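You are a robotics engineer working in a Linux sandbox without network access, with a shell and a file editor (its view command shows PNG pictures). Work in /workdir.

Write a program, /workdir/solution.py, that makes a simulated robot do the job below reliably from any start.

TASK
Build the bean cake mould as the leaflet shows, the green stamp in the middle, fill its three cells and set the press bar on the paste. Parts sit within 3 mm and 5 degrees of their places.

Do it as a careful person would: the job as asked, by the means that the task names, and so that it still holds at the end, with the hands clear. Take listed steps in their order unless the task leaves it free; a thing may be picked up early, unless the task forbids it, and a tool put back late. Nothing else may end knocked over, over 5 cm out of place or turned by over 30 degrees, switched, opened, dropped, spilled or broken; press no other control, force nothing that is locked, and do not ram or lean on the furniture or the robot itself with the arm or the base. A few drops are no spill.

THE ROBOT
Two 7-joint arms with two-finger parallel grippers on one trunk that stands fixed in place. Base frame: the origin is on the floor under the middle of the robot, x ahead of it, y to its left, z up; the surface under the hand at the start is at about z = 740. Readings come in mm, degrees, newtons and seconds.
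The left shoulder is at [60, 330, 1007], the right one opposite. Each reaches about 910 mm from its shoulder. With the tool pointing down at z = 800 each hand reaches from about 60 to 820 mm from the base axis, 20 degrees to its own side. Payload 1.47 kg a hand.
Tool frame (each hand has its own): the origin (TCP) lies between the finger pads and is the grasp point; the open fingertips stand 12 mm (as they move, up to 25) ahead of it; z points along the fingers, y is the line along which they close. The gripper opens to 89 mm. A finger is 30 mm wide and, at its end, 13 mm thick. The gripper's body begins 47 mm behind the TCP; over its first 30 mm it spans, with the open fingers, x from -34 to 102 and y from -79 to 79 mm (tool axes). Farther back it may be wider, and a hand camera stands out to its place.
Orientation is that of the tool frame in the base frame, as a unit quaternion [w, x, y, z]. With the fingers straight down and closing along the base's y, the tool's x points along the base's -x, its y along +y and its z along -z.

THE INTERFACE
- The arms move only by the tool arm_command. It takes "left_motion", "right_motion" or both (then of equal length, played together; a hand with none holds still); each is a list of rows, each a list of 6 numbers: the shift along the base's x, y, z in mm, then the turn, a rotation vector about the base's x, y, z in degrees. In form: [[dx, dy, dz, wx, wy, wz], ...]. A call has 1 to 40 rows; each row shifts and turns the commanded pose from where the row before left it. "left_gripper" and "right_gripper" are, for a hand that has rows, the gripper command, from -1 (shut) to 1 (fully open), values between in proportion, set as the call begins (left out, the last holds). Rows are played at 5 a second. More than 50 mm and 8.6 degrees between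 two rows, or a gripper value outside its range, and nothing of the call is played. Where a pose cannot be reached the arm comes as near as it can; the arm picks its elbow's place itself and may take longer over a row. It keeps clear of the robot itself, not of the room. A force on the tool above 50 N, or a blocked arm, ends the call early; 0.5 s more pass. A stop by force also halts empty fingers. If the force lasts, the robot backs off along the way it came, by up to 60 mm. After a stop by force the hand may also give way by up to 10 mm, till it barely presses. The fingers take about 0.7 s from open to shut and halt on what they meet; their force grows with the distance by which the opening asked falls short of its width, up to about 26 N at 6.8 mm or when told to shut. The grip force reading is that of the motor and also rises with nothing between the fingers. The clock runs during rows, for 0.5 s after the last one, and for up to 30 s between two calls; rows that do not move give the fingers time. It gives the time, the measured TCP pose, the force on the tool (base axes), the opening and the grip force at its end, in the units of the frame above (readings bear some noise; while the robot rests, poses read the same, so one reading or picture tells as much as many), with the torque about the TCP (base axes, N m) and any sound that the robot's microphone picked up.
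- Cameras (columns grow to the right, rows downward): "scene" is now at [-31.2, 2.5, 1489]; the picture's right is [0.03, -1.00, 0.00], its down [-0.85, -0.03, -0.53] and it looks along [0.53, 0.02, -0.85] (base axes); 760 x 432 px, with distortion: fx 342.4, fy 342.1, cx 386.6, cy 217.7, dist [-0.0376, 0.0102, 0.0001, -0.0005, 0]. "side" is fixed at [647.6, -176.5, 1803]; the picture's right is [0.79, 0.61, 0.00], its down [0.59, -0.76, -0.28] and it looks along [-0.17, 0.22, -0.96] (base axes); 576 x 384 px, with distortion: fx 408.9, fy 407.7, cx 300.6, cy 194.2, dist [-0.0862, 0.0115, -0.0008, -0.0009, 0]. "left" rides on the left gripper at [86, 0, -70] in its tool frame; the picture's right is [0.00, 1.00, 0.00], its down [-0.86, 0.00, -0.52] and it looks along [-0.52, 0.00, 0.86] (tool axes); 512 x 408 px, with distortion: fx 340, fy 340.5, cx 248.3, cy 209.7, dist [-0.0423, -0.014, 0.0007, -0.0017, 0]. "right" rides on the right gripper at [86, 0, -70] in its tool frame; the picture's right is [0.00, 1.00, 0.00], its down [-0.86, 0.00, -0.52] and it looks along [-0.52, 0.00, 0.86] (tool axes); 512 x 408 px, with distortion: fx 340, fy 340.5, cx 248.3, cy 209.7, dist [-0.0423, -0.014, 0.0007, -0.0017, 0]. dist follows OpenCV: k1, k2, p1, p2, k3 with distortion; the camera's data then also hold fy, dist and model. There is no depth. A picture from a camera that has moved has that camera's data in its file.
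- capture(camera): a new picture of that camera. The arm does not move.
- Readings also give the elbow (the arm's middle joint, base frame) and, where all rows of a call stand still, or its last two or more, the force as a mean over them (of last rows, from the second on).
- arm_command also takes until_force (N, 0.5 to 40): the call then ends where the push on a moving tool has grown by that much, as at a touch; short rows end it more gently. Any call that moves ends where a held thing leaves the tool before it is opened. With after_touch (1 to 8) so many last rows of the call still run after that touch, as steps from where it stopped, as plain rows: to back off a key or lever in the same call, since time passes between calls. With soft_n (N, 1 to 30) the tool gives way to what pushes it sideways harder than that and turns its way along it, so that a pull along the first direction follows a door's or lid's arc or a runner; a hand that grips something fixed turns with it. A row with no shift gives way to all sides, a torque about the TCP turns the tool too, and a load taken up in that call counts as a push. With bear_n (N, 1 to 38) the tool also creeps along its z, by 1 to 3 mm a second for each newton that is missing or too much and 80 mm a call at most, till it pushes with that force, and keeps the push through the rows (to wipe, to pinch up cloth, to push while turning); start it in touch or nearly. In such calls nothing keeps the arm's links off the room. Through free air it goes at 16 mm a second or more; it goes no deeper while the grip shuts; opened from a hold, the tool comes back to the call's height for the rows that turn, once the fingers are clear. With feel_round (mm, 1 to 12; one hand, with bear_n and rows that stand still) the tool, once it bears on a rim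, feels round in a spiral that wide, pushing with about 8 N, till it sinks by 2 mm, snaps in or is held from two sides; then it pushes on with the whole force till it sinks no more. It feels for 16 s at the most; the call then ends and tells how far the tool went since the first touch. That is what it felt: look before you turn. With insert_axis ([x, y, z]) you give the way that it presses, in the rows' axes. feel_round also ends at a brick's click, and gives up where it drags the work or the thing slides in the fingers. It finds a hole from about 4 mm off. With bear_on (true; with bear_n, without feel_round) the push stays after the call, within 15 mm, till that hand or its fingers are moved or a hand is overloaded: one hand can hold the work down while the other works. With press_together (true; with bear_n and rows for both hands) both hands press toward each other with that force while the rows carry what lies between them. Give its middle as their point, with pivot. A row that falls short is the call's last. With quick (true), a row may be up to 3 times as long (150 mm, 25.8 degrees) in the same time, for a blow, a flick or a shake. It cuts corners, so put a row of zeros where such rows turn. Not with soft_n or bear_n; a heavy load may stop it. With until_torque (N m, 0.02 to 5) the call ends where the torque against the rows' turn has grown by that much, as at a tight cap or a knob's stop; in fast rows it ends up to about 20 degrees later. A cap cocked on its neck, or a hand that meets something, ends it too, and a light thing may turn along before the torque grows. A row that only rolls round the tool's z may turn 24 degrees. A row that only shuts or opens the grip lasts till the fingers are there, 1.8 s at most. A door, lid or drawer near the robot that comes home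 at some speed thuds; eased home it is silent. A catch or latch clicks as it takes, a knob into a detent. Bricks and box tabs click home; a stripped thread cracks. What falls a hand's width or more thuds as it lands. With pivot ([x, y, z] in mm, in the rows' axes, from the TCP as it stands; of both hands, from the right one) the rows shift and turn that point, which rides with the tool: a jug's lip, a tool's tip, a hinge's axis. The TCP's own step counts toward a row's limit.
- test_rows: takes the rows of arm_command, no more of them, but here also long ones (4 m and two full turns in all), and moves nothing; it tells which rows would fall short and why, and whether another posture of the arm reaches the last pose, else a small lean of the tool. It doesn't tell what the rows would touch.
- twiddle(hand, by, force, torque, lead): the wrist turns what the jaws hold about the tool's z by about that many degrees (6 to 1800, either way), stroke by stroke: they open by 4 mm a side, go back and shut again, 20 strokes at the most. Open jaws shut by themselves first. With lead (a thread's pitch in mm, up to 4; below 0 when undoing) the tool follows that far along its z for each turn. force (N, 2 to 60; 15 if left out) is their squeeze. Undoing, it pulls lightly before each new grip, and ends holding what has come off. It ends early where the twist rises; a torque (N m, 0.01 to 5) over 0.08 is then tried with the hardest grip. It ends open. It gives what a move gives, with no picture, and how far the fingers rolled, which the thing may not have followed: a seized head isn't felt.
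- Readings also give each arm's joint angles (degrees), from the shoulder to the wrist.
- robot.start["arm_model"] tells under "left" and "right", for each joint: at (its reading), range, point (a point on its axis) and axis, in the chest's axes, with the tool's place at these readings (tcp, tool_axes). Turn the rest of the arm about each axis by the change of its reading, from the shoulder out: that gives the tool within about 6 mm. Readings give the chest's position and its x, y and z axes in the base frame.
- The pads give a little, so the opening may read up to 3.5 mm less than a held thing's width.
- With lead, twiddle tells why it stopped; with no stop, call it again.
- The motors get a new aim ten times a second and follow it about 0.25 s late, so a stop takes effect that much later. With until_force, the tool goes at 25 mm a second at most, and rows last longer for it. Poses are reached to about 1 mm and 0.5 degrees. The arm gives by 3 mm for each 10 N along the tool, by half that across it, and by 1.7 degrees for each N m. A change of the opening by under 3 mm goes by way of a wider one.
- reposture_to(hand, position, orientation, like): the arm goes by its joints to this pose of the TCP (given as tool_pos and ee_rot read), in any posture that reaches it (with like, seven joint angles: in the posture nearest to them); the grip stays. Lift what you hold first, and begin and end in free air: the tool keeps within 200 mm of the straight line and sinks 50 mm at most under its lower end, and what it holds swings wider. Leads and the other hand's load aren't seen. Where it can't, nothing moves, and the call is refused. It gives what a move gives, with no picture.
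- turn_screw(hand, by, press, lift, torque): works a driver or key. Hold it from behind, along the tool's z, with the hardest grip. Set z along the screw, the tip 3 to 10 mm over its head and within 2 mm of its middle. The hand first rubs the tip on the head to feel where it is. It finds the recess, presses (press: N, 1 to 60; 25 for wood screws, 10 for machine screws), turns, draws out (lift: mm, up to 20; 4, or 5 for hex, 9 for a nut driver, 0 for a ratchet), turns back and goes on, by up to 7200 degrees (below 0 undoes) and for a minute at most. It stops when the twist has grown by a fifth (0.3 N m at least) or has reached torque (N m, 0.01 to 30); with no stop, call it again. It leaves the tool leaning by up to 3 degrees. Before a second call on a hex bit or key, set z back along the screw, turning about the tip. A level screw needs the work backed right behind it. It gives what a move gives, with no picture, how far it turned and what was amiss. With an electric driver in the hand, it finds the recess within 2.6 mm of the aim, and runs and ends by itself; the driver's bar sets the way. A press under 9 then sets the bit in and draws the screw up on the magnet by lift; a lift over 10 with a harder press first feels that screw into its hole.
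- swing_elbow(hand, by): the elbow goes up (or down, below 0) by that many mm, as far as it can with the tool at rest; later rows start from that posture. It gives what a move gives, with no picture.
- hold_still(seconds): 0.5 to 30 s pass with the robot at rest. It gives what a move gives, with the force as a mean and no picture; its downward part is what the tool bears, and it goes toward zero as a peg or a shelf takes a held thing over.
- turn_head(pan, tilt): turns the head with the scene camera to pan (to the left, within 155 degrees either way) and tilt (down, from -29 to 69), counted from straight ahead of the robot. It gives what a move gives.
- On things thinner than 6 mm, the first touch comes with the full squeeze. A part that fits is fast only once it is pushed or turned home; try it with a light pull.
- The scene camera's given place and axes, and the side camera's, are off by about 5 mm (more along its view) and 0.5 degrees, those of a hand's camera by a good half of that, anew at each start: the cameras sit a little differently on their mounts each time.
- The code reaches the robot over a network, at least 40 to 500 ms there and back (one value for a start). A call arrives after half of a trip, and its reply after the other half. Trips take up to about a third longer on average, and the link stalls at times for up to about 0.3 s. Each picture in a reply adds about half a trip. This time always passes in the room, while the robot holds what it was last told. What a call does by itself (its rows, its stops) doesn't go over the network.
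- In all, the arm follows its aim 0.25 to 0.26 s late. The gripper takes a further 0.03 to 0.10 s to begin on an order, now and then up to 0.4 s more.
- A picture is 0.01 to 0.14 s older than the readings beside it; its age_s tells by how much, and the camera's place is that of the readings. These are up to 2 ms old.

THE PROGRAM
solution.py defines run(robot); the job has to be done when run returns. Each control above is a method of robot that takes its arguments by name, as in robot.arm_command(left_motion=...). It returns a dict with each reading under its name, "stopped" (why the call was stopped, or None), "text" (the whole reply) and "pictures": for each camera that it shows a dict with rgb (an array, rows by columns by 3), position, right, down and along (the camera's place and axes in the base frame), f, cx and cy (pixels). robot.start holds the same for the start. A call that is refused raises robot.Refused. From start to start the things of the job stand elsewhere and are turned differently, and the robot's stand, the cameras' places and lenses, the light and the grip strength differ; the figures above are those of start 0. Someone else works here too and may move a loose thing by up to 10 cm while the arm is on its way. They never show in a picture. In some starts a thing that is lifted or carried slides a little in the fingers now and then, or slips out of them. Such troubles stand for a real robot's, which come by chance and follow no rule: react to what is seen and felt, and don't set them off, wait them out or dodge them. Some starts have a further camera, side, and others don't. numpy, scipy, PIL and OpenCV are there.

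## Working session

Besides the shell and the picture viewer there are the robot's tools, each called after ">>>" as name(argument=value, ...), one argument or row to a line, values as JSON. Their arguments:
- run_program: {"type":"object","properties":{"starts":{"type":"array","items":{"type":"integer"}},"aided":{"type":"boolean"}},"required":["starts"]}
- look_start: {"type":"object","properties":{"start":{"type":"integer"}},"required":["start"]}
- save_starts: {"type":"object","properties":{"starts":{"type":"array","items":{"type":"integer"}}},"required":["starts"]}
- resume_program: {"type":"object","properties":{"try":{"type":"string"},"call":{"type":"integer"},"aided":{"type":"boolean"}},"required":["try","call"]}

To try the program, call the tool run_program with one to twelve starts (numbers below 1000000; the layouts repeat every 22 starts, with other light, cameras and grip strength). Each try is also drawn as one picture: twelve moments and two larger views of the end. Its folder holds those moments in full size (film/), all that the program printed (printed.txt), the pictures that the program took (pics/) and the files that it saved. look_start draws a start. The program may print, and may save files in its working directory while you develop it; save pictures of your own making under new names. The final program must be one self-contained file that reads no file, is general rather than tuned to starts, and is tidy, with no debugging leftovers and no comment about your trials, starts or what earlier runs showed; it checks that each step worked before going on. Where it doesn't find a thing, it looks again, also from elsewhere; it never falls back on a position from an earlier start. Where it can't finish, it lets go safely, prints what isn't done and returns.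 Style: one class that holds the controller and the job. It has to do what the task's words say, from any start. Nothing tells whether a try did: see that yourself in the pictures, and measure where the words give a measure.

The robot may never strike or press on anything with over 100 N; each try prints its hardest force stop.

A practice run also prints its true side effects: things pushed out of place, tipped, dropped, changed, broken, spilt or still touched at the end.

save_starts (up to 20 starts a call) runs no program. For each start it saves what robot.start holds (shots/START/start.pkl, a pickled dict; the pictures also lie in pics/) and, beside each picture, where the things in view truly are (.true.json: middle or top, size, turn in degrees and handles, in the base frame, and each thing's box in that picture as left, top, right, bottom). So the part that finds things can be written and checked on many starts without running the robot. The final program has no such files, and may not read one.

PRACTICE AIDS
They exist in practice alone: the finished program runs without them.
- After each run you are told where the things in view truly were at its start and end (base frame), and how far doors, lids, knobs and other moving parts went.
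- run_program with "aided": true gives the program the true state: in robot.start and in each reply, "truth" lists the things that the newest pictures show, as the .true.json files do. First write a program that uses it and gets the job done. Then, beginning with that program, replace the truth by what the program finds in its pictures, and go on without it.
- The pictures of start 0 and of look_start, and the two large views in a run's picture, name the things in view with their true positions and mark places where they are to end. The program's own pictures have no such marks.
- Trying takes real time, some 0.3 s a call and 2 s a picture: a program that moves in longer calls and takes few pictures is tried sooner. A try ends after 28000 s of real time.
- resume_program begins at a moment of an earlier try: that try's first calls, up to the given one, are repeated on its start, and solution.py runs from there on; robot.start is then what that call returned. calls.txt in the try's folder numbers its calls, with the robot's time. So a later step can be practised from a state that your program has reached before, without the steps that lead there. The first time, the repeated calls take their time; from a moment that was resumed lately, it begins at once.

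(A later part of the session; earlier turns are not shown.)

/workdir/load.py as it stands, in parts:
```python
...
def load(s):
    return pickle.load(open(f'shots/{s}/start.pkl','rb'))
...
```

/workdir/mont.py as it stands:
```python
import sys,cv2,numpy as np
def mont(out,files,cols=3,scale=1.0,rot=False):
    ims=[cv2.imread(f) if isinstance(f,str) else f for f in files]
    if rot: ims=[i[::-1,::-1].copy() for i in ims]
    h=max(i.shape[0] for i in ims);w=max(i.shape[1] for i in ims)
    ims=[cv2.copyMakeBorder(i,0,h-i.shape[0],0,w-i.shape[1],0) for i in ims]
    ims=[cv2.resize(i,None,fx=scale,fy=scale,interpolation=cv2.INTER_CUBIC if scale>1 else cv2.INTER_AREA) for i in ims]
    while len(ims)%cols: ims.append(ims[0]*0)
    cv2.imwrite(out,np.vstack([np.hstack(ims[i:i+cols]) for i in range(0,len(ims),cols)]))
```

```bash
cd /workdir && cat runs/006_start13/printed.txt | head -40; cat > v1.py <<'E'
import pickle,sys,numpy as np,cv2
from mont import mont
views,T,b=pickle.load(open(sys.argv[1]+'/views.pkl','rb'))
ims=[v.rgb[::-1,::-1,::-1].copy() if v is not None else np.zeros((408,512,3),np.uint8) for k,v in views.items() if k!='scene']
mont('pics/m.png',ims,4 if len(ims)!=14 else 4,0.62)
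print(T[0].keys())
E
python v1.py runs/006_start13
```

```text
3958 [array([610. , 100. , 740. ,   0. ,   0. ,  80.7])]
left c0 True [551.8 105.1 934.6] [21.3, 15.0, 3.5, 103.4, -1.1, 61.6, -159.7] [  24.6   15.1    0.   103.4    0.    61.6 -160.4] 6.8
left c1 True [610.   84.9 953.5] [19.3, 22.5, -0.2, 91.7, 16.1, 62.0, -78.2] [ 18.8  22.3   0.4  92.   15.9  61.6 -77.9] 6.1
left c2 True [626.3 192.3 929.4] [12.4, 23.4, -2.7, 92.7, 12.1, 64.5, 84.6] [10.  23.4  0.1 92.8 11.1 64.2 85.2] 7.7
left c3 True [541.6 139.5 892.8] [27.1, 5.7, -6.1, 128.1, 5.6, 31.6, 166.6] [ 24.7   5.6  -3.7 128.2   5.2  31.4 167. ] 6.3
left s0 True [ 564.8  392.5 1065.3] [-28.7, 19.0, 27.0, 76.8, -6.1, 97.8, -167.5] [ -29.9   19.3   28.5   76.7   -6.4   97.9 -167. ] 11.4
left s1 True [ 701.4  320.9 1027.3] [-1.6, 37.7, 4.5, 54.1, -2.8, 88.1, -143.1] [   0.8   37.8    0.    53.9    0.    88.4 -144.2] 5.2
left s2 True [ 671.6  119.1 1010.2] [12.1, 39.4, 12.6, 54.8, -7.8, 86.6, -167.6] [  11.4   39.3   14.1   55.1   -8.9   86.5 -167. ] 5.1
right c0 True [551.8  94.9 934.6] [37.8, 38.5, 4.7, 67.9, -2.9, 73.7, -142.7] [  40.8   38.5    0.    67.9   -0.    73.6 -144.2] 12.4
right c1 True [610.  115.1 953.5] [34.2, 45.0, 1.9, 57.0, 11.5, 69.9, -57.8] [ 34.7  44.6   1.1  57.7  12.2  69.3 -58.1] 6.2
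right c2 True [626.3   7.7 929.4] [27.5, 37.3, 0.3, 72.0, 10.0, 67.8, 104.2] [ 27.3  37.6   0.5  71.3   9.9  68.3 104.3] 7.9
right c3 True [541.6  60.5 892.8] [32.6, 23.3, 7.9, 103.8, -8.8, 38.8, -164.5] [  38.5   23.1    1.3  103.8   -4.8   38.4 -167. ] 10.1
right s0 True [ 564.8 -192.5 1065.3] [11.8, 19.3, 1.0, 74.5, 5.2, 96.7, -152.2] [  12.7   19.3   -0.2   74.5    5.6   96.8 -152.4] 5.7
right s1 True [ 681.2 -106.8  978.1] [23.8, 34.8, -1.9, 68.5, -7.5, 71.6, -120.5] [  22.8   34.6   -0.3   68.8   -8.7   71.4 -120.1] 5.2
right s2 True [649.1  76.9 964.3] [35.8, 47.7, 0.6, 50.2, -5.2, 73.1, -152.4] [  36.2   47.8   -0.4   49.9   -4.2   73.3 -153.2] 5.3
dict_keys(['name', 'centre', 'size', 'yaw', 'tilt', 'foot_top_z'])
```

View /workdir/pics/m.png

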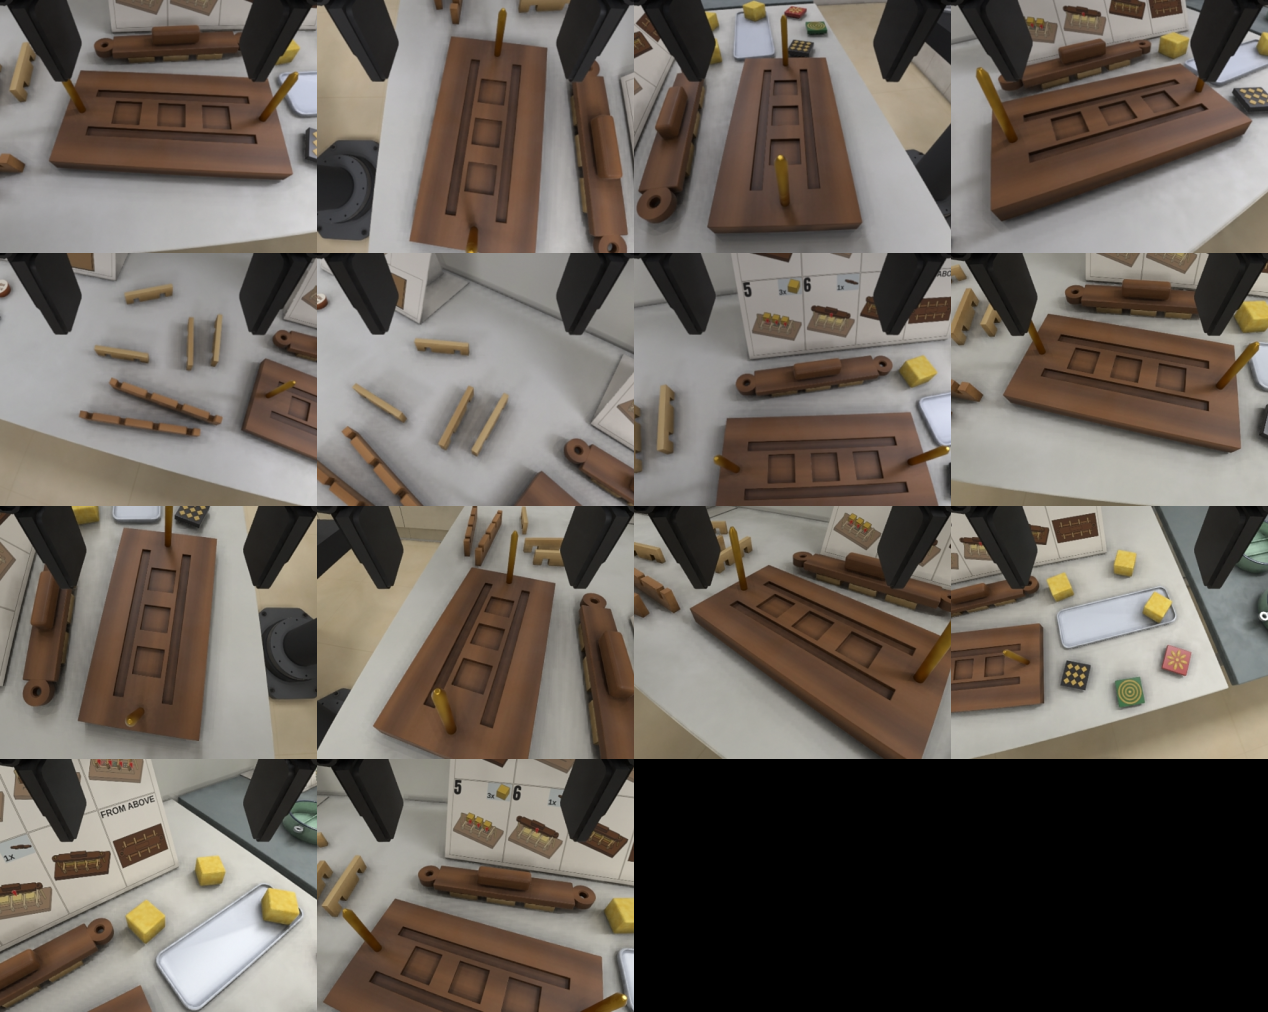

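>>> run_program(
  starts=[1,2,3,4,5,6,7,8,9,10],
  aided=true,
)

```text
start 1: the program ran to its end; ended at 117 s after 77 calls; force stops 0; side effects: none; picture: runs/007_start1/film.png
truly, at the start (base frame, mm): mould board middle [529.0, 28.0, 796.0], turned -88.0 degrees; mould rail middle [476.0, 354.0, 757.0], turned 75.0 degrees; mould rail middle [609.0, 376.0, 757.0], turned 133.0 degrees; cross slat middle [831.0, 317.0, 755.0], turned -118.0 degrees; cross slat middle [679.0, 159.0, 755.0], turned 20.0 degrees; cross slat middle [745.0, 305.0, 755.0], turned -82.0 degrees; cross slat middle [582.0, 241.0, 755.0], turned -160.0 degrees; flower stamp middle [485.0, -423.0, 748.0], turned -98.0 degrees; ring stamp middle [706.0, -230.0, 748.0], turned -6.0 degrees; lattice stamp middle [503.0, -318.0, 748.0], turned -155.0 degrees; bean paste block middle [774.0, -380.0, 757.0], turned -7.0 degrees; bean paste block middle [471.0, -218.0, 757.0], turned -47.0 degrees; bean paste block middle [718.0, -305.0, 757.0], turned -43.0 degrees; press bar middle [704.0, -50.0, 765.0], turned -90.0 degrees; bean dumpling pack middle [504.0, 755.0, 749.0], turned -86.0 degrees; shrimp dumpling pack middle [604.0, 755.0, 749.0], turned -93.0 degrees
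truly, at the end (base frame, mm): mould board middle [529.0, 28.0, 796.0], turned -88.0 degrees; mould rail middle [476.0, 354.0, 757.0], turned 75.0 degrees; mould rail middle [609.0, 376.0, 757.0], turned 133.0 degrees; cross slat middle [831.0, 317.0, 755.0], turned -118.0 degrees; cross slat middle [679.0, 159.0, 755.0], turned 20.0 degrees; cross slat middle [745.0, 305.0, 755.0], turned -82.0 degrees; cross slat middle [582.0, 241.0, 755.0], turned -160.0 degrees; flower stamp middle [485.0, -423.0, 748.0], turned -98.0 degrees; ring stamp middle [706.0, -230.0, 748.0], turned -6.0 degrees; lattice stamp middle [503.0, -318.0, 748.0], turned -155.0 degrees; bean paste block middle [774.0, -380.0, 757.0], turned -7.0 degrees; bean paste block middle [471.0, -218.0, 757.0], turned -47.0 degrees; bean paste block middle [718.0, -305.0, 757.0], turned -43.0 degrees; press bar middle [704.0, -50.0, 765.0], turned -90.0 degrees; leaflet middle [900.0, -54.0, 873.0], turned -90.0 degrees; paste tray middle [609.0, -320.0, 744.0], turned -90.0 degrees
2149 [array([540.,  20., 740.,   0.,   0.,  90.])]
left c0 True [481.8  25.1 934.6] [30.4, 11.2, 6.0, 108.7, -1.7, 60.1, -147.8] [  35.9   11.2    0.   108.5    0.    60.3 -149.1] 7.2
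left c1 True [540.    4.9 953.5] [30.2, 16.4, -0.5, 100.9, 15.7, 56.5, -68.4] [ 29.2  16.1   0.6 101.3  15.5  55.9 -68.2] 6.4
left c2 True [556.3 112.3 929.4] [23.1, 14.2, -3.3, 106.1, 12.5, 58.4, 93.3] [ 19.9  14.3   0.2 106.1  11.5  58.4  94.1] 8.1
left c3 False [556.3 112.3 929.4] [23.1, 14.2, -3.3, 106.1, 12.5, 58.4, 93.3] [ 19.9  14.3   0.2 106.1  11.5  58.4  94.1] 0.0
left s0 True [ 459.4  303.  1019.5] [4.0, -13.4, -0.4, 121.9, 0.6, 73.3, -161.8] [   3.6  -13.4   -0.1  122.     0.6   73.4 -161.7] 11.0
left s1 True [ 631.4  240.9 1027.3] [6.9, 20.3, 2.5, 80.7, -0.9, 78.9, -135.7] [   8.9   20.4    0.    80.6    0.    79.  -136.1] 7.2
left s2 True [ 601.6   39.1 1010.2] [26.3, 29.0, 2.8, 70.6, -1.3, 80.3, -161.0] [  28.2   29.     0.    70.6    0.    80.4 -161.8] 5.4
right c0 True [481.8  14.9 934.6] [36.8, 15.9, 2.9, 102.3, -1.1, 61.9, -144.8] [  39.3   15.8    0.   102.4    0.    61.9 -145.7] 11.3
right c1 True [540.   35.1 953.5] [34.7, 20.0, -1.7, 96.1, 15.5, 56.4, -64.7] [ 32.6  20.1   0.7  95.9  14.8  56.5 -64.1] 6.5
right c2 True [556.3 -72.3 929.4] [25.1, 16.8, -1.3, 102.9, 12.0, 58.3, 97.7] [ 23.7  17.    0.3 102.5  11.3  58.6  98.3] 8.1
right c3 True [471.6 -19.5 892.8] [-66.0, -27.5, 99.9, 126.1, 40.8, 39.9, 159.0] [  19.5    5.4   18.1  128.8   -7.1   31.3 -167. ] 6.9
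right s0 True [ 434.3 -256.3  974.5] [12.0, -22.6, 1.0, 139.8, -4.1, 55.9, -149.9] [  12.2  -22.7    0.7  139.9   -4.2   55.8 -149.9] 11.4
right s1 True [ 631.4 -200.9 1027.3] [11.5, 22.1, 1.6, 78.0, -0.4, 80.1, -131.9] [  12.7   22.1    0.    78.2    0.    79.8 -132.3] 6.1
right s2 True [ 601.6    0.9 1010.2] [29.7, 34.5, 3.0, 62.0, -2.0, 83.4, -157.6] [  31.4   34.6    0.    61.9   -0.    83.6 -158.6] 5.6

start 2: the program ran to its end; ended at 110 s after 81 calls; force stops 0; side effects: none; picture: runs/007_start2/film.png
truly, at the start (base frame, mm): mould board middle [528.0, -105.0, 796.0], turned -91.0 degrees; mould rail middle [497.0, 231.0, 757.0], turned -84.0 degrees; mould rail middle [705.0, 164.0, 757.0], turned 173.0 degrees; cross slat middle [700.0, 286.0, 755.0], turned 122.0 degrees; cross slat middle [445.0, 154.0, 755.0], turned 83.0 degrees; cross slat middle [693.0, 33.0, 755.0], turned 11.0 degrees; cross slat middle [672.0, 84.0, 755.0], turned -9.0 degrees; flower stamp middle [698.0, -371.0, 748.0], turned -66.0 degrees; ring stamp middle [467.0, -328.0, 748.0], turned 161.0 degrees; lattice stamp middle [463.0, -466.0, 748.0], turned -124.0 degrees; bean paste block middle [661.0, -475.0, 757.0], turned -161.0 degrees; bean paste block middle [556.0, -498.0, 761.0], turned -179.0 degrees; bean paste block middle [464.0, -582.0, 757.0], turned 39.0 degrees; press bar middle [694.0, -145.0, 765.0], turned -90.0 degrees; paste tray middle [567.0, -404.0, 744.0], turned -89.0 degrees
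truly, at the end (base frame, mm): mould board middle [528.0, -105.0, 796.0], turned -91.0 degrees; mould rail middle [497.0, 231.0, 757.0], turned -84.0 degrees; mould rail middle [705.0, 164.0, 757.0], turned 173.0 degrees; cross slat middle [700.0, 286.0, 755.0], turned 122.0 degrees; cross slat middle [445.0, 154.0, 755.0], turned 83.0 degrees; cross slat middle [693.0, 33.0, 755.0], turned 11.0 degrees; cross slat middle [672.0, 84.0, 755.0], turned -9.0 degrees; flower stamp middle [698.0, -371.0, 748.0], turned -66.0 degrees; ring stamp middle [467.0, -328.0, 748.0], turned 161.0 degrees; lattice stamp middle [463.0, -466.0, 748.0], turned -124.0 degrees; bean paste block middle [661.0, -475.0, 757.0], turned -161.0 degrees; bean paste block middle [556.0, -498.0, 761.0], turned -179.0 degrees; bean paste block middle [464.0, -582.0, 757.0], turned 39.0 degrees; press bar middle [694.0, -145.0, 765.0], turned -90.0 degrees; leaflet middle [873.0, -120.0, 873.0], turned -87.0 degrees; paste tray middle [567.0, -404.0, 744.0], turned -89.0 degrees
2552 [array([ 530., -120.,  740.,    0.,    0.,   90.])]
left c0 True [ 471.8 -114.9  934.6] [45.2, 28.2, 2.5, 84.2, -1.3, 67.7, -137.0] [  47.2   28.     0.    84.5   -0.    67.5 -137.8] 5.9
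left c1 True [ 530.  -135.1  953.5] [41.9, 31.0, -0.9, 80.2, 13.6, 59.5, -54.9] [ 40.8  31.    0.6  80.1  12.7  59.5 -54.2] 6.1
left c2 True [546.3 -27.7 929.4] [34.0, 24.4, -0.8, 92.3, 10.9, 59.7, 108.0] [ 33.   24.5   0.3  92.1  10.5  59.9 108.3] 7.8
left c3 True [461.6 -80.5 892.8] [43.6, 15.4, 3.2, 115.0, -8.8, 35.7, -156.7] [  47.4   15.4   -0.7  115.    -7.    35.5 -158.1] 10.0
left s0 True [ 484.8  172.5 1065.3] [24.5, 3.5, -7.8, 95.3, 6.6, 91.3, -148.7] [  17.4    3.5   -0.5   95.3    6.3   91.4 -148.6] 5.8
left s1 True [ 621.4  100.9 1027.3] [23.0, 27.0, -1.1, 70.9, 0.5, 82.1, -122.9] [  22.2   27.1    0.    70.7   -0.    82.2 -122.8] 5.0
left s2 True [569.1 -96.9 964.3] [40.1, 32.8, 2.3, 74.6, -7.4, 64.3, -145.4] [  41.8   32.7   -0.2   74.8   -5.7   64.1 -146.3] 5.3
right c0 True [ 471.8 -125.1  934.6] [18.7, 0.2, 7.9, 122.3, -0.2, 57.4, -158.3] [  26.5    0.2    0.   122.3   -0.    57.5 -158.5] 10.7
right c1 True [ 530.  -104.9  953.5] [16.2, 6.7, 4.3, 113.4, 16.6, 55.7, -78.6] [ 20.2   6.7   0.2 113.2  17.   55.9 -78.7] 6.1
right c2 True [ 546.3 -212.3  929.4] [10.3, 7.9, -0.7, 114.2, 11.8, 58.6, 83.3] [  9.6   7.9  -0.  114.1  11.7  58.6  83.4] 7.7
right c3 True [ 461.6 -159.5  892.8] [12.5, -9.0, 10.2, 144.9, 6.9, 29.3, 167.3] [ 12.9  -9.1   9.7 145.    7.1  29.3 167. ] 6.4
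right s0 True [ 449.4 -403.  1019.5] [26.9, -17.3, -33.2, 122.5, -9.4, 74.2, -167.1] [  27.5  -17.4  -33.7  122.5   -9.6   74.3 -167. ] 11.4
right s1 True [ 621.4 -340.9 1027.3] [0.4, 16.6, -1.8, 86.0, 0.5, 77.3, -146.5] [  -1.1   16.6    0.    85.9   -0.    77.5 -146.1] 5.2
right s2 True [ 591.6 -139.1 1010.2] [7.2, 18.0, 15.2, 87.4, -4.8, 75.2, -167.2] [   7.    18.    15.5   87.5   -4.9   75.2 -167. ] 5.1

start 3: the program ran to its end; ended at 112 s after 81 calls; force stops 0; side effects: none; picture: runs/007_start3/film.png
truly, at the start (base frame, mm): mould board middle [523.0, -70.0, 796.0], turned -90.0 degrees; mould rail middle [447.0, 271.0, 757.0], turned -91.0 degrees; mould rail middle [513.0, 246.0, 757.0], turned -83.0 degrees; cross slat middle [666.0, 262.0, 755.0], turned -66.0 degrees; cross slat middle [870.0, 235.0, 755.0], turned 107.0 degrees; cross slat middle [594.0, 188.0, 755.0], turned -65.0 degrees; cross slat middle [716.0, 147.0, 755.0], turned 1.0 degrees; flower stamp middle [466.0, -385.0, 748.0], turned 38.0 degrees; ring stamp middle [521.0, -265.0, 748.0], turned -75.0 degrees; lattice stamp middle [724.0, -245.0, 748.0], turned -99.0 degrees; bean paste block middle [625.0, -394.0, 761.0], turned -12.0 degrees; bean paste block middle [615.0, -466.0, 761.0], turned -6.0 degrees; bean paste block middle [833.0, -346.0, 757.0], turned 39.0 degrees; press bar middle [733.0, -39.0, 765.0], turned -80.0 degrees; paste tray middle [622.0, -373.0, 744.0], turned -91.0 degrees
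truly, at the end (base frame, mm): mould board middle [523.0, -70.0, 796.0], turned -90.0 degrees; mould rail middle [447.0, 271.0, 757.0], turned -91.0 degrees; mould rail middle [513.0, 246.0, 757.0], turned -83.0 degrees; cross slat middle [666.0, 262.0, 755.0], turned -66.0 degrees; cross slat middle [870.0, 235.0, 755.0], turned 107.0 degrees; cross slat middle [594.0, 188.0, 755.0], turned -65.0 degrees; cross slat middle [716.0, 147.0, 755.0], turned 1.0 degrees; flower stamp middle [466.0, -385.0, 748.0], turned 38.0 degrees; ring stamp middle [521.0, -265.0, 748.0], turned -75.0 degrees; lattice stamp middle [724.0, -245.0, 748.0], turned -99.0 degrees; bean paste block middle [625.0, -394.0, 761.0], turned -12.0 degrees; bean paste block middle [615.0, -466.0, 761.0], turned -6.0 degrees; bean paste block middle [833.0, -346.0, 757.0], turned 39.0 degrees; press bar middle [733.0, -39.0, 765.0], turned -80.0 degrees; leaflet middle [897.0, -60.0, 873.0], turned -91.0 degrees; paste tray middle [622.0, -373.0, 744.0], turned -91.0 degrees
1944 [array([530., -70., 740.,   0.,   0.,  90.])]
left c0 True [471.8 -64.9 934.6] [40.3, 21.1, 4.0, 94.8, -1.4, 64.3, -140.1] [  43.8   20.7    0.    95.3    0.    63.9 -141.2] 6.8
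left c1 True [530.  -85.1 953.5] [38.5, 24.3, -1.0, 90.1, 14.7, 57.3, -59.5] [ 37.1  24.2   0.7  90.2  13.7  57.  -58.8] 6.0
left c2 True [546.3  22.3 929.4] [31.2, 19.6, -2.3, 98.9, 12.2, 58.8, 102.7] [ 28.8  19.5   0.3  99.2  11.   58.5 103.6] 7.6
left c3 True [461.6 -30.5 892.8] [40.6, 9.5, 2.3, 123.5, -7.0, 32.6, -161.6] [  45.1    9.4   -2.4  123.3   -5.3   32.8 -163.2] 9.8
left s0 True [ 484.8  222.5 1065.3] [22.0, 1.0, -10.9, 98.3, 5.4, 91.3, -154.4] [  11.7    1.2   -0.5   98.     5.3   91.7 -154.1] 5.6
left s1 True [ 621.4  150.9 1027.3] [20.3, 23.1, -3.5, 76.9, 1.4, 80.2, -128.2] [  17.7   22.9    0.    76.9    0.    80.2 -127.3] 4.9
left s2 True [ 591.6  -50.9 1010.2] [33.1, 41.4, 5.1, 50.9, -3.2, 87.9, -153.1] [  35.6   41.3    0.    50.9   -0.    87.8 -154.4] 5.0
right c0 True [471.8 -75.1 934.6] [19.4, 4.4, 12.6, 117.3, -1.2, 58.2, -152.4] [  31.7    4.6    0.   117.     0.    58.4 -153.2] 12.1
right c1 True [530.  -54.9 953.5] [23.4, 10.3, 2.3, 109.0, 16.0, 55.2, -73.1] [ 25.2  10.2   0.4 109.1  16.4  55.3 -73.2] 6.0
right c2 True [ 546.3 -162.3  929.4] [14.7, 9.6, 0.6, 112.3, 11.9, 58.0, 88.7] [ 15.1   9.8   0.1 111.9  11.8  57.9  89. ] 7.5
right c3 True [ 461.6 -109.5  892.8] [-14.1, -7.3, 43.1, 141.0, 10.6, 29.6, 170.7] [-28.1  -9.   57.1 140.6  15.7  30.1 167. ] 6.1
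right s0 True [ 449.4 -353.  1019.5] [7.8, -15.7, -10.1, 123.8, -2.3, 73.5, -166.4] [   4.3  -15.5   -7.   123.8   -1.5   73.6 -167. ] 11.2
right s1 True [ 621.4 -290.9 1027.3] [4.3, 17.0, -0.4, 85.4, 0.0, 77.8, -141.2] [   4.    16.9    0.    85.5    0.    77.6 -141. ] 5.2
right s2 True [ 591.6  -89.1 1010.2] [21.7, 21.7, 3.4, 81.6, -1.1, 77.0, -164.7] [  24.4   21.5    0.    81.7    0.    76.7 -165.6] 6.4

start 4: the program ran to its end; ended at 115 s after 77 calls; force stops 0; side effects: none; picture: runs/007_start4/film.png
truly, at the start (base frame, mm): mould board middle [552.0, 32.0, 796.0], turned -96.0 degrees; mould rail middle [494.0, 360.0, 757.0], turned -95.0 degrees; mould rail middle [533.0, 332.0, 757.0], turned -90.0 degrees; cross slat middle [854.0, 301.0, 755.0], turned 121.0 degrees; cross slat middle [438.0, 303.0, 755.0], turned -76.0 degrees; cross slat middle [611.0, 298.0, 755.0], turned -23.0 degrees; cross slat middle [745.0, 364.0, 755.0], turned -42.0 degrees; flower stamp middle [468.0, -389.0, 748.0], turned -176.0 degrees; ring stamp middle [734.0, -249.0, 748.0], turned -100.0 degrees; lattice stamp middle [497.0, -242.0, 748.0], turned 65.0 degrees; bean paste block middle [609.0, -314.0, 761.0], turned -172.0 degrees; bean paste block middle [486.0, -317.0, 757.0], turned -24.0 degrees; bean paste block middle [743.0, -364.0, 757.0], turned 151.0 degrees; press bar middle [714.0, 114.0, 765.0], turned -99.0 degrees; paste tray middle [609.0, -270.0, 744.0], turned -90.0 degrees
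truly, at the end (base frame, mm): mould board middle [552.0, 32.0, 796.0], turned -96.0 degrees; mould rail middle [494.0, 360.0, 757.0], turned -95.0 degrees; mould rail middle [533.0, 332.0, 757.0], turned -90.0 degrees; cross slat middle [854.0, 301.0, 755.0], turned 121.0 degrees; cross slat middle [438.0, 303.0, 755.0], turned -76.0 degrees; cross slat middle [611.0, 298.0, 755.0], turned -23.0 degrees; cross slat middle [745.0, 364.0, 755.0], turned -42.0 degrees; flower stamp middle [468.0, -389.0, 748.0], turned -176.0 degrees; ring stamp middle [734.0, -249.0, 748.0], turned -100.0 degrees; lattice stamp middle [497.0, -242.0, 748.0], turned 65.0 degrees; bean paste block middle [609.0, -314.0, 761.0], turned -172.0 degrees; bean paste block middle [486.0, -317.0, 757.0], turned -24.0 degrees; bean paste block middle [743.0, -364.0, 757.0], turned 151.0 degrees; press bar middle [714.0, 114.0, 765.0], turned -99.0 degrees; leaflet middle [886.0, -7.0, 873.0], turned -86.0 degrees; paste tray middle [609.0, -270.0, 744.0], turned -90.0 degrees
3669 [array([550. ,  40. , 740. ,   0. ,   0. ,  83.8])]
left c0 True [491.8  45.1 934.6] [31.7, 10.8, 1.9, 109.3, -0.6, 60.0, -151.3] [  33.4   10.7    0.   109.3   -0.    60.1 -151.6] 7.4
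left c1 True [550.   24.9 953.5] [27.7, 16.0, -0.3, 101.5, 16.0, 56.3, -70.8] [ 26.9  16.1   0.6 101.3  15.8  56.6 -70.6] 6.7
left c2 True [566.3 132.3 929.4] [20.5, 15.1, -3.3, 104.9, 12.7, 59.6, 90.8] [ 17.5  14.9   0.2 105.2  11.5  59.1  91.8] 8.2
left c3 False [566.3 132.3 929.4] [20.5, 15.1, -3.3, 104.9, 12.7, 59.6, 90.8] [ 17.5  14.9   0.2 105.2  11.5  59.1  91.8] 0.0
left s0 True [ 469.4  323.  1019.5] [4.7, -11.6, -3.8, 120.2, -0.2, 73.3, -163.7] [   0.7  -11.6   -0.   120.2    0.6   73.3 -164.5] 11.2
left s1 True [ 641.4  260.9 1027.3] [7.6, 22.3, -1.0, 77.7, 0.3, 80.2, -138.4] [   6.7   22.1    0.    78.1   -0.    79.8 -138.2] 7.2
left s2 True [ 611.6   59.1 1010.2] [24.4, 29.0, 2.6, 70.5, -1.2, 80.6, -163.0] [  26.1   29.     0.    70.6   -0.    80.4 -163.9] 5.7
right c0 True [491.8  34.9 934.6] [39.7, 19.7, 0.5, 96.8, -0.1, 63.6, -144.7] [  40.2   19.8    0.    96.8    0.    63.5 -144.8] 12.7
right c1 True [550.   55.1 953.5] [35.1, 24.0, -1.0, 90.4, 15.1, 58.0, -62.9] [ 33.7  24.    0.7  90.3  14.3  57.9 -62.5] 6.7
right c2 True [566.3 -52.3 929.4] [27.6, 20.4, -2.6, 97.7, 12.2, 60.0, 99.1] [ 25.1  20.4   0.3  97.8  11.1  59.6 100. ] 8.2
right c3 True [481.6   0.5 892.8] [17.1, 9.5, 21.8, 124.2, -10.7, 32.6, -163.7] [  33.     8.7    5.7  124.3   -5.7   32.3 -167. ] 10.7
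right s0 True [ 469.4 -243.  1019.5] [10.1, -9.9, 1.3, 118.6, 1.0, 73.1, -154.0] [  11.6  -10.    -0.1  118.6    0.9   73.1 -153.7] 7.3
right s1 True [ 641.4 -180.9 1027.3] [14.8, 25.4, -0.7, 73.3, 0.6, 81.3, -130.9] [  14.4   25.6    0.    72.9   -0.    81.5 -130.6] 5.9
right s2 True [ 611.6   20.9 1010.2] [31.1, 41.0, 3.0, 51.4, -2.2, 87.6, -156.5] [  32.5   41.3    0.    50.9   -0.    87.8 -157.5] 5.5

start 5: the program ran to its end; ended at 123 s after 81 calls; force stops 0; side effects: none; picture: runs/007_start5/film.png
truly, at the start (base frame, mm): mould board middle [466.0, -20.0, 796.0], turned -93.0 degrees; mould rail middle [416.0, 340.0, 757.0], turned -79.0 degrees; mould rail middle [493.0, 256.0, 757.0], turned -92.0 degrees; cross slat middle [705.0, 288.0, 755.0], turned -25.0 degrees; cross slat middle [566.0, 313.0, 755.0], turned -78.0 degrees; cross slat middle [655.0, 393.0, 755.0], turned 152.0 degrees; cross slat middle [662.0, 146.0, 755.0], turned -110.0 degrees; flower stamp middle [402.0, -390.0, 748.0], turned 179.0 degrees; ring stamp middle [439.0, -248.0, 748.0], turned 87.0 degrees; lattice stamp middle [657.0, -284.0, 748.0], turned 120.0 degrees; bean paste block middle [752.0, -412.0, 757.0], turned 77.0 degrees; bean paste block middle [472.0, -381.0, 757.0], turned 176.0 degrees; bean paste block middle [673.0, -411.0, 757.0], turned -43.0 degrees; press bar middle [669.0, -72.0, 765.0], turned -84.0 degrees; paste tray middle [559.0, -320.0, 744.0], turned -90.0 degrees; leaflet middle [829.0, -38.0, 873.0], turned -92.0 degrees
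truly, at the end (base frame, mm): mould board middle [466.0, -20.0, 796.0], turned -93.0 degrees; mould rail middle [416.0, 340.0, 757.0], turned -79.0 degrees; mould rail middle [493.0, 256.0, 757.0], turned -92.0 degrees; cross slat middle [705.0, 288.0, 755.0], turned -25.0 degrees; cross slat middle [566.0, 313.0, 755.0], turned -78.0 degrees; cross slat middle [655.0, 393.0, 755.0], turned 152.0 degrees; cross slat middle [662.0, 146.0, 755.0], turned -110.0 degrees; flower stamp middle [402.0, -390.0, 748.0], turned 179.0 degrees; ring stamp middle [439.0, -248.0, 748.0], turned 87.0 degrees; lattice stamp middle [657.0, -284.0, 748.0], turned 120.0 degrees; bean paste block middle [752.0, -412.0, 757.0], turned 77.0 degrees; bean paste block middle [472.0, -381.0, 757.0], turned 176.0 degrees; bean paste block middle [673.0, -411.0, 757.0], turned -43.0 degrees; press bar middle [669.0, -72.0, 765.0], turned -84.0 degrees; leaflet middle [829.0, -38.0, 873.0], turned -92.0 degrees; paste tray middle [559.0, -320.0, 744.0], turned -90.0 degrees
2510 [array([460. , -20. , 740. ,   0. ,   0. ,  86.9])]
left c0 True [401.8 -14.9 934.6] [44.5, 4.9, 0.8, 116.7, -0.2, 58.4, -139.7] [  45.3    4.9    0.   116.7    0.    58.5 -139.7] 6.4
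left c1 True [460.  -35.1 953.5] [41.5, 7.8, -3.2, 112.8, 15.6, 51.0, -60.8] [ 38.    7.9   0.4 112.8  15.1  50.9 -60.2] 6.9
left c2 True [476.3  72.3 929.4] [39.8, 3.6, -11.9, 120.1, 12.7, 53.7, 100.5] [ 28.2   3.9  -0.2 119.9  11.8  53.7 101.3] 8.5
left c3 True [391.6  19.5 892.8] [46.6, -5.4, -2.3, 141.1, -7.7, 30.0, -159.6] [  43.6   -5.5    0.5  141.1   -7.1   30.  -160.2] 10.6
left s0 True [ 414.8  272.5 1065.3] [9.8, -13.7, -3.2, 113.6, 3.8, 91.4, -158.7] [   6.9  -13.7   -0.6  113.6    4.2   91.3 -159. ] 6.6
left s1 True [ 551.4  200.9 1027.3] [12.5, 5.9, 2.6, 100.0, -0.5, 74.1, -129.9] [  14.7    5.7    0.   100.1    0.    74.1 -130.3] 5.9
left s2 True [ 521.6   -0.9 1010.2] [33.2, 18.3, 3.0, 86.4, -1.0, 75.3, -153.7] [  35.6   18.1    0.    86.6    0.    75.3 -154.4] 5.9
right c0 True [401.8 -25.1 934.6] [31.6, -0.2, 10.1, 122.7, 0.0, 57.5, -143.5] [  41.7   -0.2    0.   122.7    0.    57.5 -143.3] 14.2
right c1 True [460.   -4.9 953.5] [27.8, 3.7, 7.1, 117.7, 15.4, 51.1, -64.1] [ 34.6   3.5   0.1 117.9  15.9  51.  -64.5] 7.8
right c2 True [ 476.3 -112.3  929.4] [22.6, 0.8, 1.0, 123.4, 12.0, 54.0, 96.8] [ 24.1   0.7  -0.5 123.4  12.   54.1  96.7] 8.5
right c3 True [391.6 -59.5 892.8] [40.3, -10.4, -0.4, 146.5, -5.6, 29.3, -165.5] [  37.4  -10.6    2.5  146.5   -4.3   29.3 -166.6] 10.7
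right s0 True [ 414.8 -312.5 1065.3] [3.9, -14.2, -2.9, 114.0, 2.6, 91.7, -164.1] [   1.1  -14.2   -0.4  113.9    3.1   91.8 -164.6] 6.5
right s1 True [ 551.4 -240.9 1027.3] [7.1, 4.0, 3.4, 102.4, -0.2, 73.8, -134.6] [  10.3    4.     0.   102.2    0.    73.8 -134.7] 6.0
right s2 True [ 521.6  -39.1 1010.2] [30.7, 13.3, 1.8, 93.2, -0.6, 73.4, -157.2] [  32.2   13.4    0.    93.    -0.    73.6 -157.8] 5.8

start 6: the program ran to its end; ended at 111 s after 81 calls; force stops 0; side effects: none; picture: runs/007_start6/film.png
truly, at the start (base frame, mm): mould board middle [590.0, 95.0, 796.0], turned -79.0 degrees; mould rail middle [514.0, 408.0, 757.0], turned -101.0 degrees; mould rail middle [599.0, 477.0, 757.0], turned 94.0 degrees; cross slat middle [749.0, 324.0, 755.0], turned -7.0 degrees; cross slat middle [615.0, 290.0, 755.0], turned 19.0 degrees; cross slat middle [851.0, 469.0, 755.0], turned -57.0 degrees; cross slat middle [767.0, 257.0, 755.0], turned 167.0 degrees; flower stamp middle [779.0, -245.0, 748.0], turned 39.0 degrees; ring stamp middle [533.0, -113.0, 748.0], turned -121.0 degrees; lattice stamp middle [514.0, -208.0, 748.0], turned 74.0 degrees; bean paste block middle [654.0, -237.0, 761.0], turned -132.0 degrees; bean paste block middle [863.0, -281.0, 757.0], turned 118.0 degrees; bean paste block middle [537.0, -329.0, 757.0], turned 150.0 degrees; press bar middle [755.0, -8.0, 765.0], turned -92.0 degrees; paste tray middle [644.0, -234.0, 744.0], turned -89.0 degrees
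truly, at the end (base frame, mm): mould board middle [590.0, 95.0, 796.0], turned -79.0 degrees; mould rail middle [514.0, 408.0, 757.0], turned -101.0 degrees; mould rail middle [599.0, 477.0, 757.0], turned 94.0 degrees; cross slat middle [749.0, 324.0, 755.0], turned -7.0 degrees; cross slat middle [615.0, 290.0, 755.0], turned 19.0 degrees; cross slat middle [851.0, 469.0, 755.0], turned -57.0 degrees; cross slat middle [767.0, 257.0, 755.0], turned 167.0 degrees; flower stamp middle [779.0, -245.0, 748.0], turned 39.0 degrees; ring stamp middle [533.0, -113.0, 748.0], turned -121.0 degrees; lattice stamp middle [514.0, -208.0, 748.0], turned 74.0 degrees; bean paste block middle [654.0, -237.0, 761.0], turned -132.0 degrees; bean paste block middle [863.0, -281.0, 757.0], turned 118.0 degrees; bean paste block middle [537.0, -329.0, 757.0], turned 150.0 degrees; press bar middle [755.0, -8.0, 765.0], turned -92.0 degrees; leaflet middle [942.0, 94.0, 873.0], turned -91.0 degrees; paste tray middle [644.0, -234.0, 744.0], turned -89.0 degrees
2808 [array([590. , 110. , 740. ,   0. ,   0. , 102.4])]
left c0 True [531.8 115.1 934.6] [18.9, 11.1, 6.0, 108.7, -1.5, 60.5, -159.4] [  24.5   10.9    0.   109.    -0.    60.1 -160.5] 6.5
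left c1 True [590.   94.9 953.5] [19.5, 18.0, -0.6, 98.2, 16.8, 60.0, -79.0] [ 18.6  18.    0.5  98.2  16.3  59.9 -78.7] 6.0
left c2 True [606.3 202.3 929.4] [10.5, 19.2, -1.1, 98.9, 11.8, 62.5, 83.8] [ 9.4 19.2  0.1 98.8 11.2 62.5 84.2] 7.6
left c3 True [521.6 149.5 892.8] [17.3, 1.8, 3.7, 133.1, 4.7, 30.2, 167.3] [ 23.2   1.8  -2.4 133.    4.8  30.5 167. ] 6.2
left s0 True [ 544.8  402.5 1065.3] [-39.5, 15.5, 36.8, 82.9, -6.9, 96.1, -167.8] [ -42.    16.5   40.1   82.4   -7.9   96.7 -167. ] 11.1
left s1 True [ 681.4  330.9 1027.3] [-2.4, 31.2, 3.8, 64.6, -1.9, 84.3, -144.1] [  -0.1   31.3    0.    64.2    0.    84.5 -145.1] 6.7
left s2 True [ 651.6  129.1 1010.2] [8.6, 32.3, 15.7, 66.6, -8.4, 82.0, -166.9] [   9.    32.5   15.1   66.2   -8.1   82.3 -167. ] 4.8
right c0 True [531.8 104.9 934.6] [40.5, 36.3, 3.2, 71.4, -1.9, 72.3, -141.4] [  42.7   36.4    0.    71.4   -0.    72.3 -142.3] 11.9
right c1 True [590.  125.1 953.5] [37.1, 41.3, -0.1, 63.2, 12.8, 67.0, -57.0] [ 36.4  41.3   1.1  63.3  12.2  66.7 -56.9] 6.0
right c2 True [606.3  17.7 929.4] [30.0, 34.4, -0.8, 76.8, 11.0, 65.8, 105.0] [ 29.1  34.5   0.4  76.4  10.1  66.1 105.6] 7.6
right c3 True [521.6  70.5 892.8] [40.6, 21.7, 1.1, 105.7, -5.3, 38.2, -164.8] [  44.3   21.6   -2.8  106.    -3.2   37.7 -165.9] 9.9
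right s0 True [ 544.8 -182.5 1065.3] [16.3, 15.2, -2.7, 80.3, 6.4, 95.0, -151.6] [  14.3   15.3   -0.3   80.1    5.9   95.1 -151. ] 5.6
right s1 True [ 681.4 -110.9 1027.3] [21.2, 45.3, -3.9, 41.2, 2.6, 93.5, -126.5] [  19.4   45.7    0.    40.4    0.    93.9 -125.6] 5.0
right s2 True [629.1  86.9 964.3] [36.4, 43.8, 2.3, 56.7, -6.7, 70.6, -150.2] [  37.9   44.1   -0.4   56.2   -4.6   70.9 -151.2] 5.2

start 7: the program ran to its end; ended at 107 s after 81 calls; force stops 0; side effects: none; picture: runs/007_start7/film.png
truly, at the start (base frame, mm): mould board middle [520.0, -47.0, 796.0], turned -94.0 degrees; mould rail middle [434.0, 230.0, 757.0], turned -90.0 degrees; mould rail middle [505.0, 404.0, 757.0], turned -92.0 degrees; cross slat middle [673.0, 152.0, 755.0], turned 177.0 degrees; cross slat middle [392.0, 113.0, 755.0], turned -83.0 degrees; cross slat middle [612.0, 227.0, 755.0], turned 23.0 degrees; cross slat middle [747.0, 240.0, 755.0], turned -9.0 degrees; flower stamp middle [415.0, -489.0, 748.0], turned 60.0 degrees; ring stamp middle [658.0, -300.0, 748.0], turned 129.0 degrees; lattice stamp middle [397.0, -250.0, 748.0], turned -59.0 degrees; bean paste block middle [408.0, -340.0, 757.0], turned -14.0 degrees; bean paste block middle [526.0, -405.0, 761.0], turned -8.0 degrees; bean paste block middle [629.0, -401.0, 757.0], turned 45.0 degrees; press bar middle [645.0, -28.0, 765.0], turned -90.0 degrees; paste tray middle [512.0, -347.0, 744.0], turned -91.0 degrees
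truly, at the end (base frame, mm): mould board middle [520.0, -47.0, 796.0], turned -94.0 degrees; mould rail middle [434.0, 230.0, 757.0], turned -90.0 degrees; mould rail middle [505.0, 404.0, 757.0], turned -92.0 degrees; cross slat middle [673.0, 152.0, 755.0], turned 177.0 degrees; cross slat middle [392.0, 113.0, 755.0], turned -83.0 degrees; cross slat middle [612.0, 227.0, 755.0], turned 23.0 degrees; cross slat middle [747.0, 240.0, 755.0], turned -9.0 degrees; flower stamp middle [415.0, -489.0, 748.0], turned 60.0 degrees; ring stamp middle [658.0, -300.0, 748.0], turned 129.0 degrees; lattice stamp middle [397.0, -250.0, 748.0], turned -59.0 degrees; bean paste block middle [408.0, -340.0, 757.0], turned -14.0 degrees; bean paste block middle [526.0, -405.0, 761.0], turned -8.0 degrees; bean paste block middle [629.0, -401.0, 757.0], turned 45.0 degrees; press bar middle [645.0, -28.0, 765.0], turned -90.0 degrees; leaflet middle [833.0, -103.0, 873.0], turned -85.0 degrees; bean dumpling pack middle [454.0, 705.0, 749.0], turned -86.0 degrees
5268 [array([520. , -50. , 740. ,   0. ,   0. ,  83.8])]
left c0 True [461.8 -44.9 934.6] [38.9, 16.7, 4.7, 101.2, -1.4, 62.1, -141.0] [  43.    16.7    0.   101.1   -0.    62.2 -142. ] 5.4
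left c1 True [520.  -65.1 953.5] [36.5, 20.2, 0.4, 96.0, 14.5, 55.5, -60.7] [ 36.2  20.2   0.7  95.9  14.2  55.5 -60.3] 6.0
left c2 True [536.3  42.3 929.4] [30.2, 16.1, -2.7, 104.1, 12.2, 57.4, 101.2] [ 27.5  16.1   0.3 103.9  11.2  57.4 101.9] 7.5
left c3 True [451.6 -10.5 892.8] [31.5, 6.0, 10.4, 127.9, -7.8, 31.7, -162.2] [  44.2    5.9   -2.4  127.9   -5.3   31.7 -164.1] 9.8
left s0 True [ 474.8  242.5 1065.3] [13.8, -1.4, -4.7, 101.0, 4.9, 91.5, -156.3] [   9.5   -1.5   -0.5  100.9    4.9   91.5 -156.3] 5.6
left s1 True [ 611.4  170.9 1027.3] [17.8, 19.3, -2.2, 82.3, 0.8, 78.4, -129.4] [  16.1   19.4    0.    82.     0.    78.6 -128.9] 4.8
left s2 True [ 581.6  -30.9 1010.2] [33.1, 34.5, 2.5, 62.0, -1.3, 83.5, -154.7] [  34.7   34.5    0.    62.    -0.    83.5 -155.3] 5.0
right c0 True [461.8 -55.1 934.6] [33.4, 5.3, 1.1, 116.0, -0.1, 58.8, -150.4] [  34.3    5.1    0.   116.4   -0.    58.5 -150.6] 13.2
right c1 True [520.  -34.9 953.5] [31.2, 10.3, -3.4, 108.9, 16.9, 54.9, -71.1] [ 27.6  10.2   0.4 109.3  16.2  54.5 -70.7] 5.9
right c2 True [ 536.3 -142.3  929.4] [22.6, 9.1, -5.2, 113.1, 13.0, 57.1, 90.6] [ 17.6   9.1   0.1 113.   11.8  57.2  91.3] 7.4
right c3 True [451.6 -89.5 892.8] [72.1, -6.2, -40.6, 140.2, -8.6, 29.8, -172.0] [  88.6   -8.6  -57.3  140.3  -15.2   30.  -167. ] 9.7
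right s0 True [ 474.8 -342.5 1065.3] [31.1, -2.9, -33.2, 101.8, 1.1, 92.3, -166.9] [  24.3   -2.8  -26.7  102.     1.3   92.1 -167. ] 5.5
right s1 True [ 611.4 -270.9 1027.3] [5.9, 15.1, 0.2, 88.0, 0.1, 76.7, -138.8] [   6.1   15.2    0.    87.9    0.    76.9 -138.9] 5.2
right s2 True [ 581.6  -69.1 1010.2] [23.7, 21.8, 3.7, 81.3, -1.3, 77.1, -162.6] [  26.5   21.4    0.    81.9   -0.    76.6 -163.4] 4.8

start 8: the program ran to its end; ended at 109 s after 81 calls; force stops 0; side effects: none; picture: runs/007_start8/film.png
truly, at the start (base frame, mm): mould board middle [521.0, 24.0, 796.0], turned -92.0 degrees; mould rail middle [468.0, 313.0, 757.0], turned -103.0 degrees; mould rail middle [529.0, 378.0, 757.0], turned -94.0 degrees; cross slat middle [829.0, 399.0, 755.0], turned 171.0 degrees; cross slat middle [650.0, 383.0, 755.0], turned -104.0 degrees; cross slat middle [691.0, 174.0, 755.0], turned 172.0 degrees; cross slat middle [712.0, 246.0, 755.0], turned 179.0 degrees; flower stamp middle [483.0, -296.0, 748.0], turned -175.0 degrees; ring stamp middle [489.0, -192.0, 748.0], turned -14.0 degrees; lattice stamp middle [491.0, -376.0, 748.0], turned 176.0 degrees; bean paste block middle [705.0, -386.0, 757.0], turned 40.0 degrees; bean paste block middle [827.0, -259.0, 757.0], turned 25.0 degrees; bean paste block middle [742.0, -237.0, 757.0], turned -167.0 degrees; press bar middle [702.0, -1.0, 765.0], turned -95.0 degrees; paste tray middle [609.0, -270.0, 744.0], turned -90.0 degrees
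truly, at the end (base frame, mm): mould board middle [521.0, 24.0, 796.0], turned -92.0 degrees; mould rail middle [468.0, 313.0, 757.0], turned -103.0 degrees; mould rail middle [529.0, 378.0, 757.0], turned -94.0 degrees; cross slat middle [829.0, 399.0, 755.0], turned 171.0 degrees; cross slat middle [650.0, 383.0, 755.0], turned -104.0 degrees; cross slat middle [691.0, 174.0, 755.0], turned 172.0 degrees; cross slat middle [712.0, 246.0, 755.0], turned 179.0 degrees; flower stamp middle [483.0, -296.0, 748.0], turned -175.0 degrees; ring stamp middle [489.0, -192.0, 748.0], turned -14.0 degrees; lattice stamp middle [491.0, -376.0, 748.0], turned 176.0 degrees; bean paste block middle [705.0, -386.0, 757.0], turned 40.0 degrees; bean paste block middle [827.0, -259.0, 757.0], turned 25.0 degrees; bean paste block middle [742.0, -237.0, 757.0], turned -167.0 degrees; press bar middle [702.0, -1.0, 765.0], turned -95.0 degrees; leaflet middle [897.0, 30.0, 873.0], turned -91.0 degrees; paste tray middle [609.0, -270.0, 744.0], turned -90.0 degrees
2055 [array([520. ,  30. , 740. ,   0. ,   0. ,  86.9])]
left c0 True [461.8  35.1 934.6] [32.6, 7.3, 3.8, 113.6, -0.4, 59.2, -148.3] [  36.3    7.2    0.   113.8   -0.    59.  -148.7] 5.2
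left c1 True [520.   14.9 953.5] [31.3, 12.0, -1.4, 107.0, 16.2, 54.5, -69.0] [ 29.5  12.    0.5 107.   15.9  54.4 -68.5] 5.8
left c2 True [536.3 122.3 929.4] [20.4, 10.1, -0.6, 111.5, 12.0, 57.1, 93.3] [ 19.7  10.2   0.1 111.6  11.7  57.   93.5] 7.4
left c3 True [451.6  69.5 892.8] [69.3, -3.4, -35.4, 138.6, -5.9, 29.2, -171.5] [  94.4   -5.6  -60.6  138.3  -12.    29.9 -167. ] 9.6
left s0 True [ 474.8  322.5 1065.3] [9.6, -2.6, -10.0, 102.1, 2.5, 92.1, -165.5] [  -0.5   -2.6   -0.3  102.1    2.9   92.1 -165.9] 5.8
left s1 True [ 611.4  250.9 1027.3] [7.7, 15.9, 0.6, 86.9, -0.2, 77.5, -136.9] [   8.2   15.7    0.    87.2   -0.    77.1 -136.8] 5.0
left s2 True [ 581.6   49.1 1010.2] [25.4, 23.7, 3.8, 78.7, -1.4, 77.7, -160.7] [  28.3   23.6    0.    78.8   -0.    77.6 -161.7] 6.2
right c0 True [461.8  24.9 934.6] [39.7, 14.1, 1.9, 104.6, -0.4, 61.3, -143.4] [  41.4   14.2    0.   104.6   -0.    61.2 -143.5] 13.0
right c1 True [520.   45.1 953.5] [33.7, 18.0, 1.8, 99.0, 14.4, 55.2, -62.3] [ 34.6  18.    0.7  99.1  14.7  55.  -62.3] 5.8
right c2 True [536.3 -62.3 929.4] [28.1, 14.4, -2.6, 106.1, 12.4, 57.3, 99.0] [ 25.6  14.4   0.3 106.2  11.4  57.2  99.9] 7.4
right c3 True [451.6  -9.5 892.8] [28.5, 3.8, 11.4, 130.8, -6.6, 30.9, -164.8] [  37.5    3.6    2.4  130.8   -5.3   31.  -166. ] 9.7
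right s0 True [ 474.8 -262.5 1065.3] [11.3, -2.2, -4.6, 101.7, 4.3, 91.5, -158.4] [   7.1   -2.    -0.4  101.5    4.4   91.6 -158.7] 5.4
right s1 True [ 611.4 -190.9 1027.3] [15.5, 18.3, -1.7, 83.5, 0.7, 78.1, -131.3] [  14.2   18.2    0.    83.7   -0.    78.1 -130.8] 6.3
right s2 True [ 581.6   10.9 1010.2] [31.8, 31.4, 2.1, 66.9, -1.2, 81.7, -156.1] [  33.2   31.3    0.    67.1   -0.    81.6 -156.8] 4.9

start 9: the program ran to its end; ended at 112 s after 81 calls; force stops 0; side effects: none; picture: runs/007_start9/film.png
truly, at the start (base frame, mm): mould board middle [578.0, -67.0, 796.0], turned -95.0 degrees; mould rail middle [477.0, 263.0, 757.0], turned -73.0 degrees; mould rail middle [544.0, 230.0, 757.0], turned -90.0 degrees; cross slat middle [664.0, 346.0, 755.0], turned 110.0 degrees; cross slat middle [803.0, 216.0, 755.0], turned -15.0 degrees; cross slat middle [642.0, 242.0, 755.0], turned 5.0 degrees; cross slat middle [787.0, 321.0, 755.0], turned 105.0 degrees; flower stamp middle [504.0, -506.0, 748.0], turned -159.0 degrees; ring stamp middle [507.0, -295.0, 748.0], turned -75.0 degrees; lattice stamp middle [490.0, -429.0, 748.0], turned 119.0 degrees; bean paste block middle [728.0, -269.0, 757.0], turned 142.0 degrees; bean paste block middle [766.0, -425.0, 757.0], turned 125.0 degrees; bean paste block middle [600.0, -386.0, 761.0], turned 117.0 degrees; press bar middle [714.0, -26.0, 765.0], turned 90.0 degrees; paste tray middle [609.0, -370.0, 744.0], turned -90.0 degrees
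truly, at the end (base frame, mm): mould board middle [578.0, -67.0, 796.0], turned -95.0 degrees; mould rail middle [477.0, 263.0, 757.0], turned -73.0 degrees; mould rail middle [544.0, 230.0, 757.0], turned -90.0 degrees; cross slat middle [664.0, 346.0, 755.0], turned 110.0 degrees; cross slat middle [803.0, 216.0, 755.0], turned -15.0 degrees; cross slat middle [642.0, 242.0, 755.0], turned 5.0 degrees; cross slat middle [787.0, 321.0, 755.0], turned 105.0 degrees; flower stamp middle [504.0, -506.0, 748.0], turned -159.0 degrees; ring stamp middle [507.0, -295.0, 748.0], turned -75.0 degrees; lattice stamp middle [490.0, -429.0, 748.0], turned 119.0 degrees; bean paste block middle [728.0, -269.0, 757.0], turned 142.0 degrees; bean paste block middle [766.0, -425.0, 757.0], turned 125.0 degrees; bean paste block middle [600.0, -386.0, 761.0], turned 117.0 degrees; press bar middle [714.0, -26.0, 765.0], turned 90.0 degrees; leaflet middle [894.0, -73.0, 873.0], turned -91.0 degrees; paste tray middle [609.0, -370.0, 744.0], turned -90.0 degrees
5387 [array([580. , -70. , 740. ,   0. ,   0. ,  83.8])]
left c0 True [521.8 -64.9 934.6] [38.9, 28.4, 2.2, 83.8, -1.2, 67.8, -143.7] [  40.5   28.4    0.    84.     0.    67.6 -144.5] 7.0
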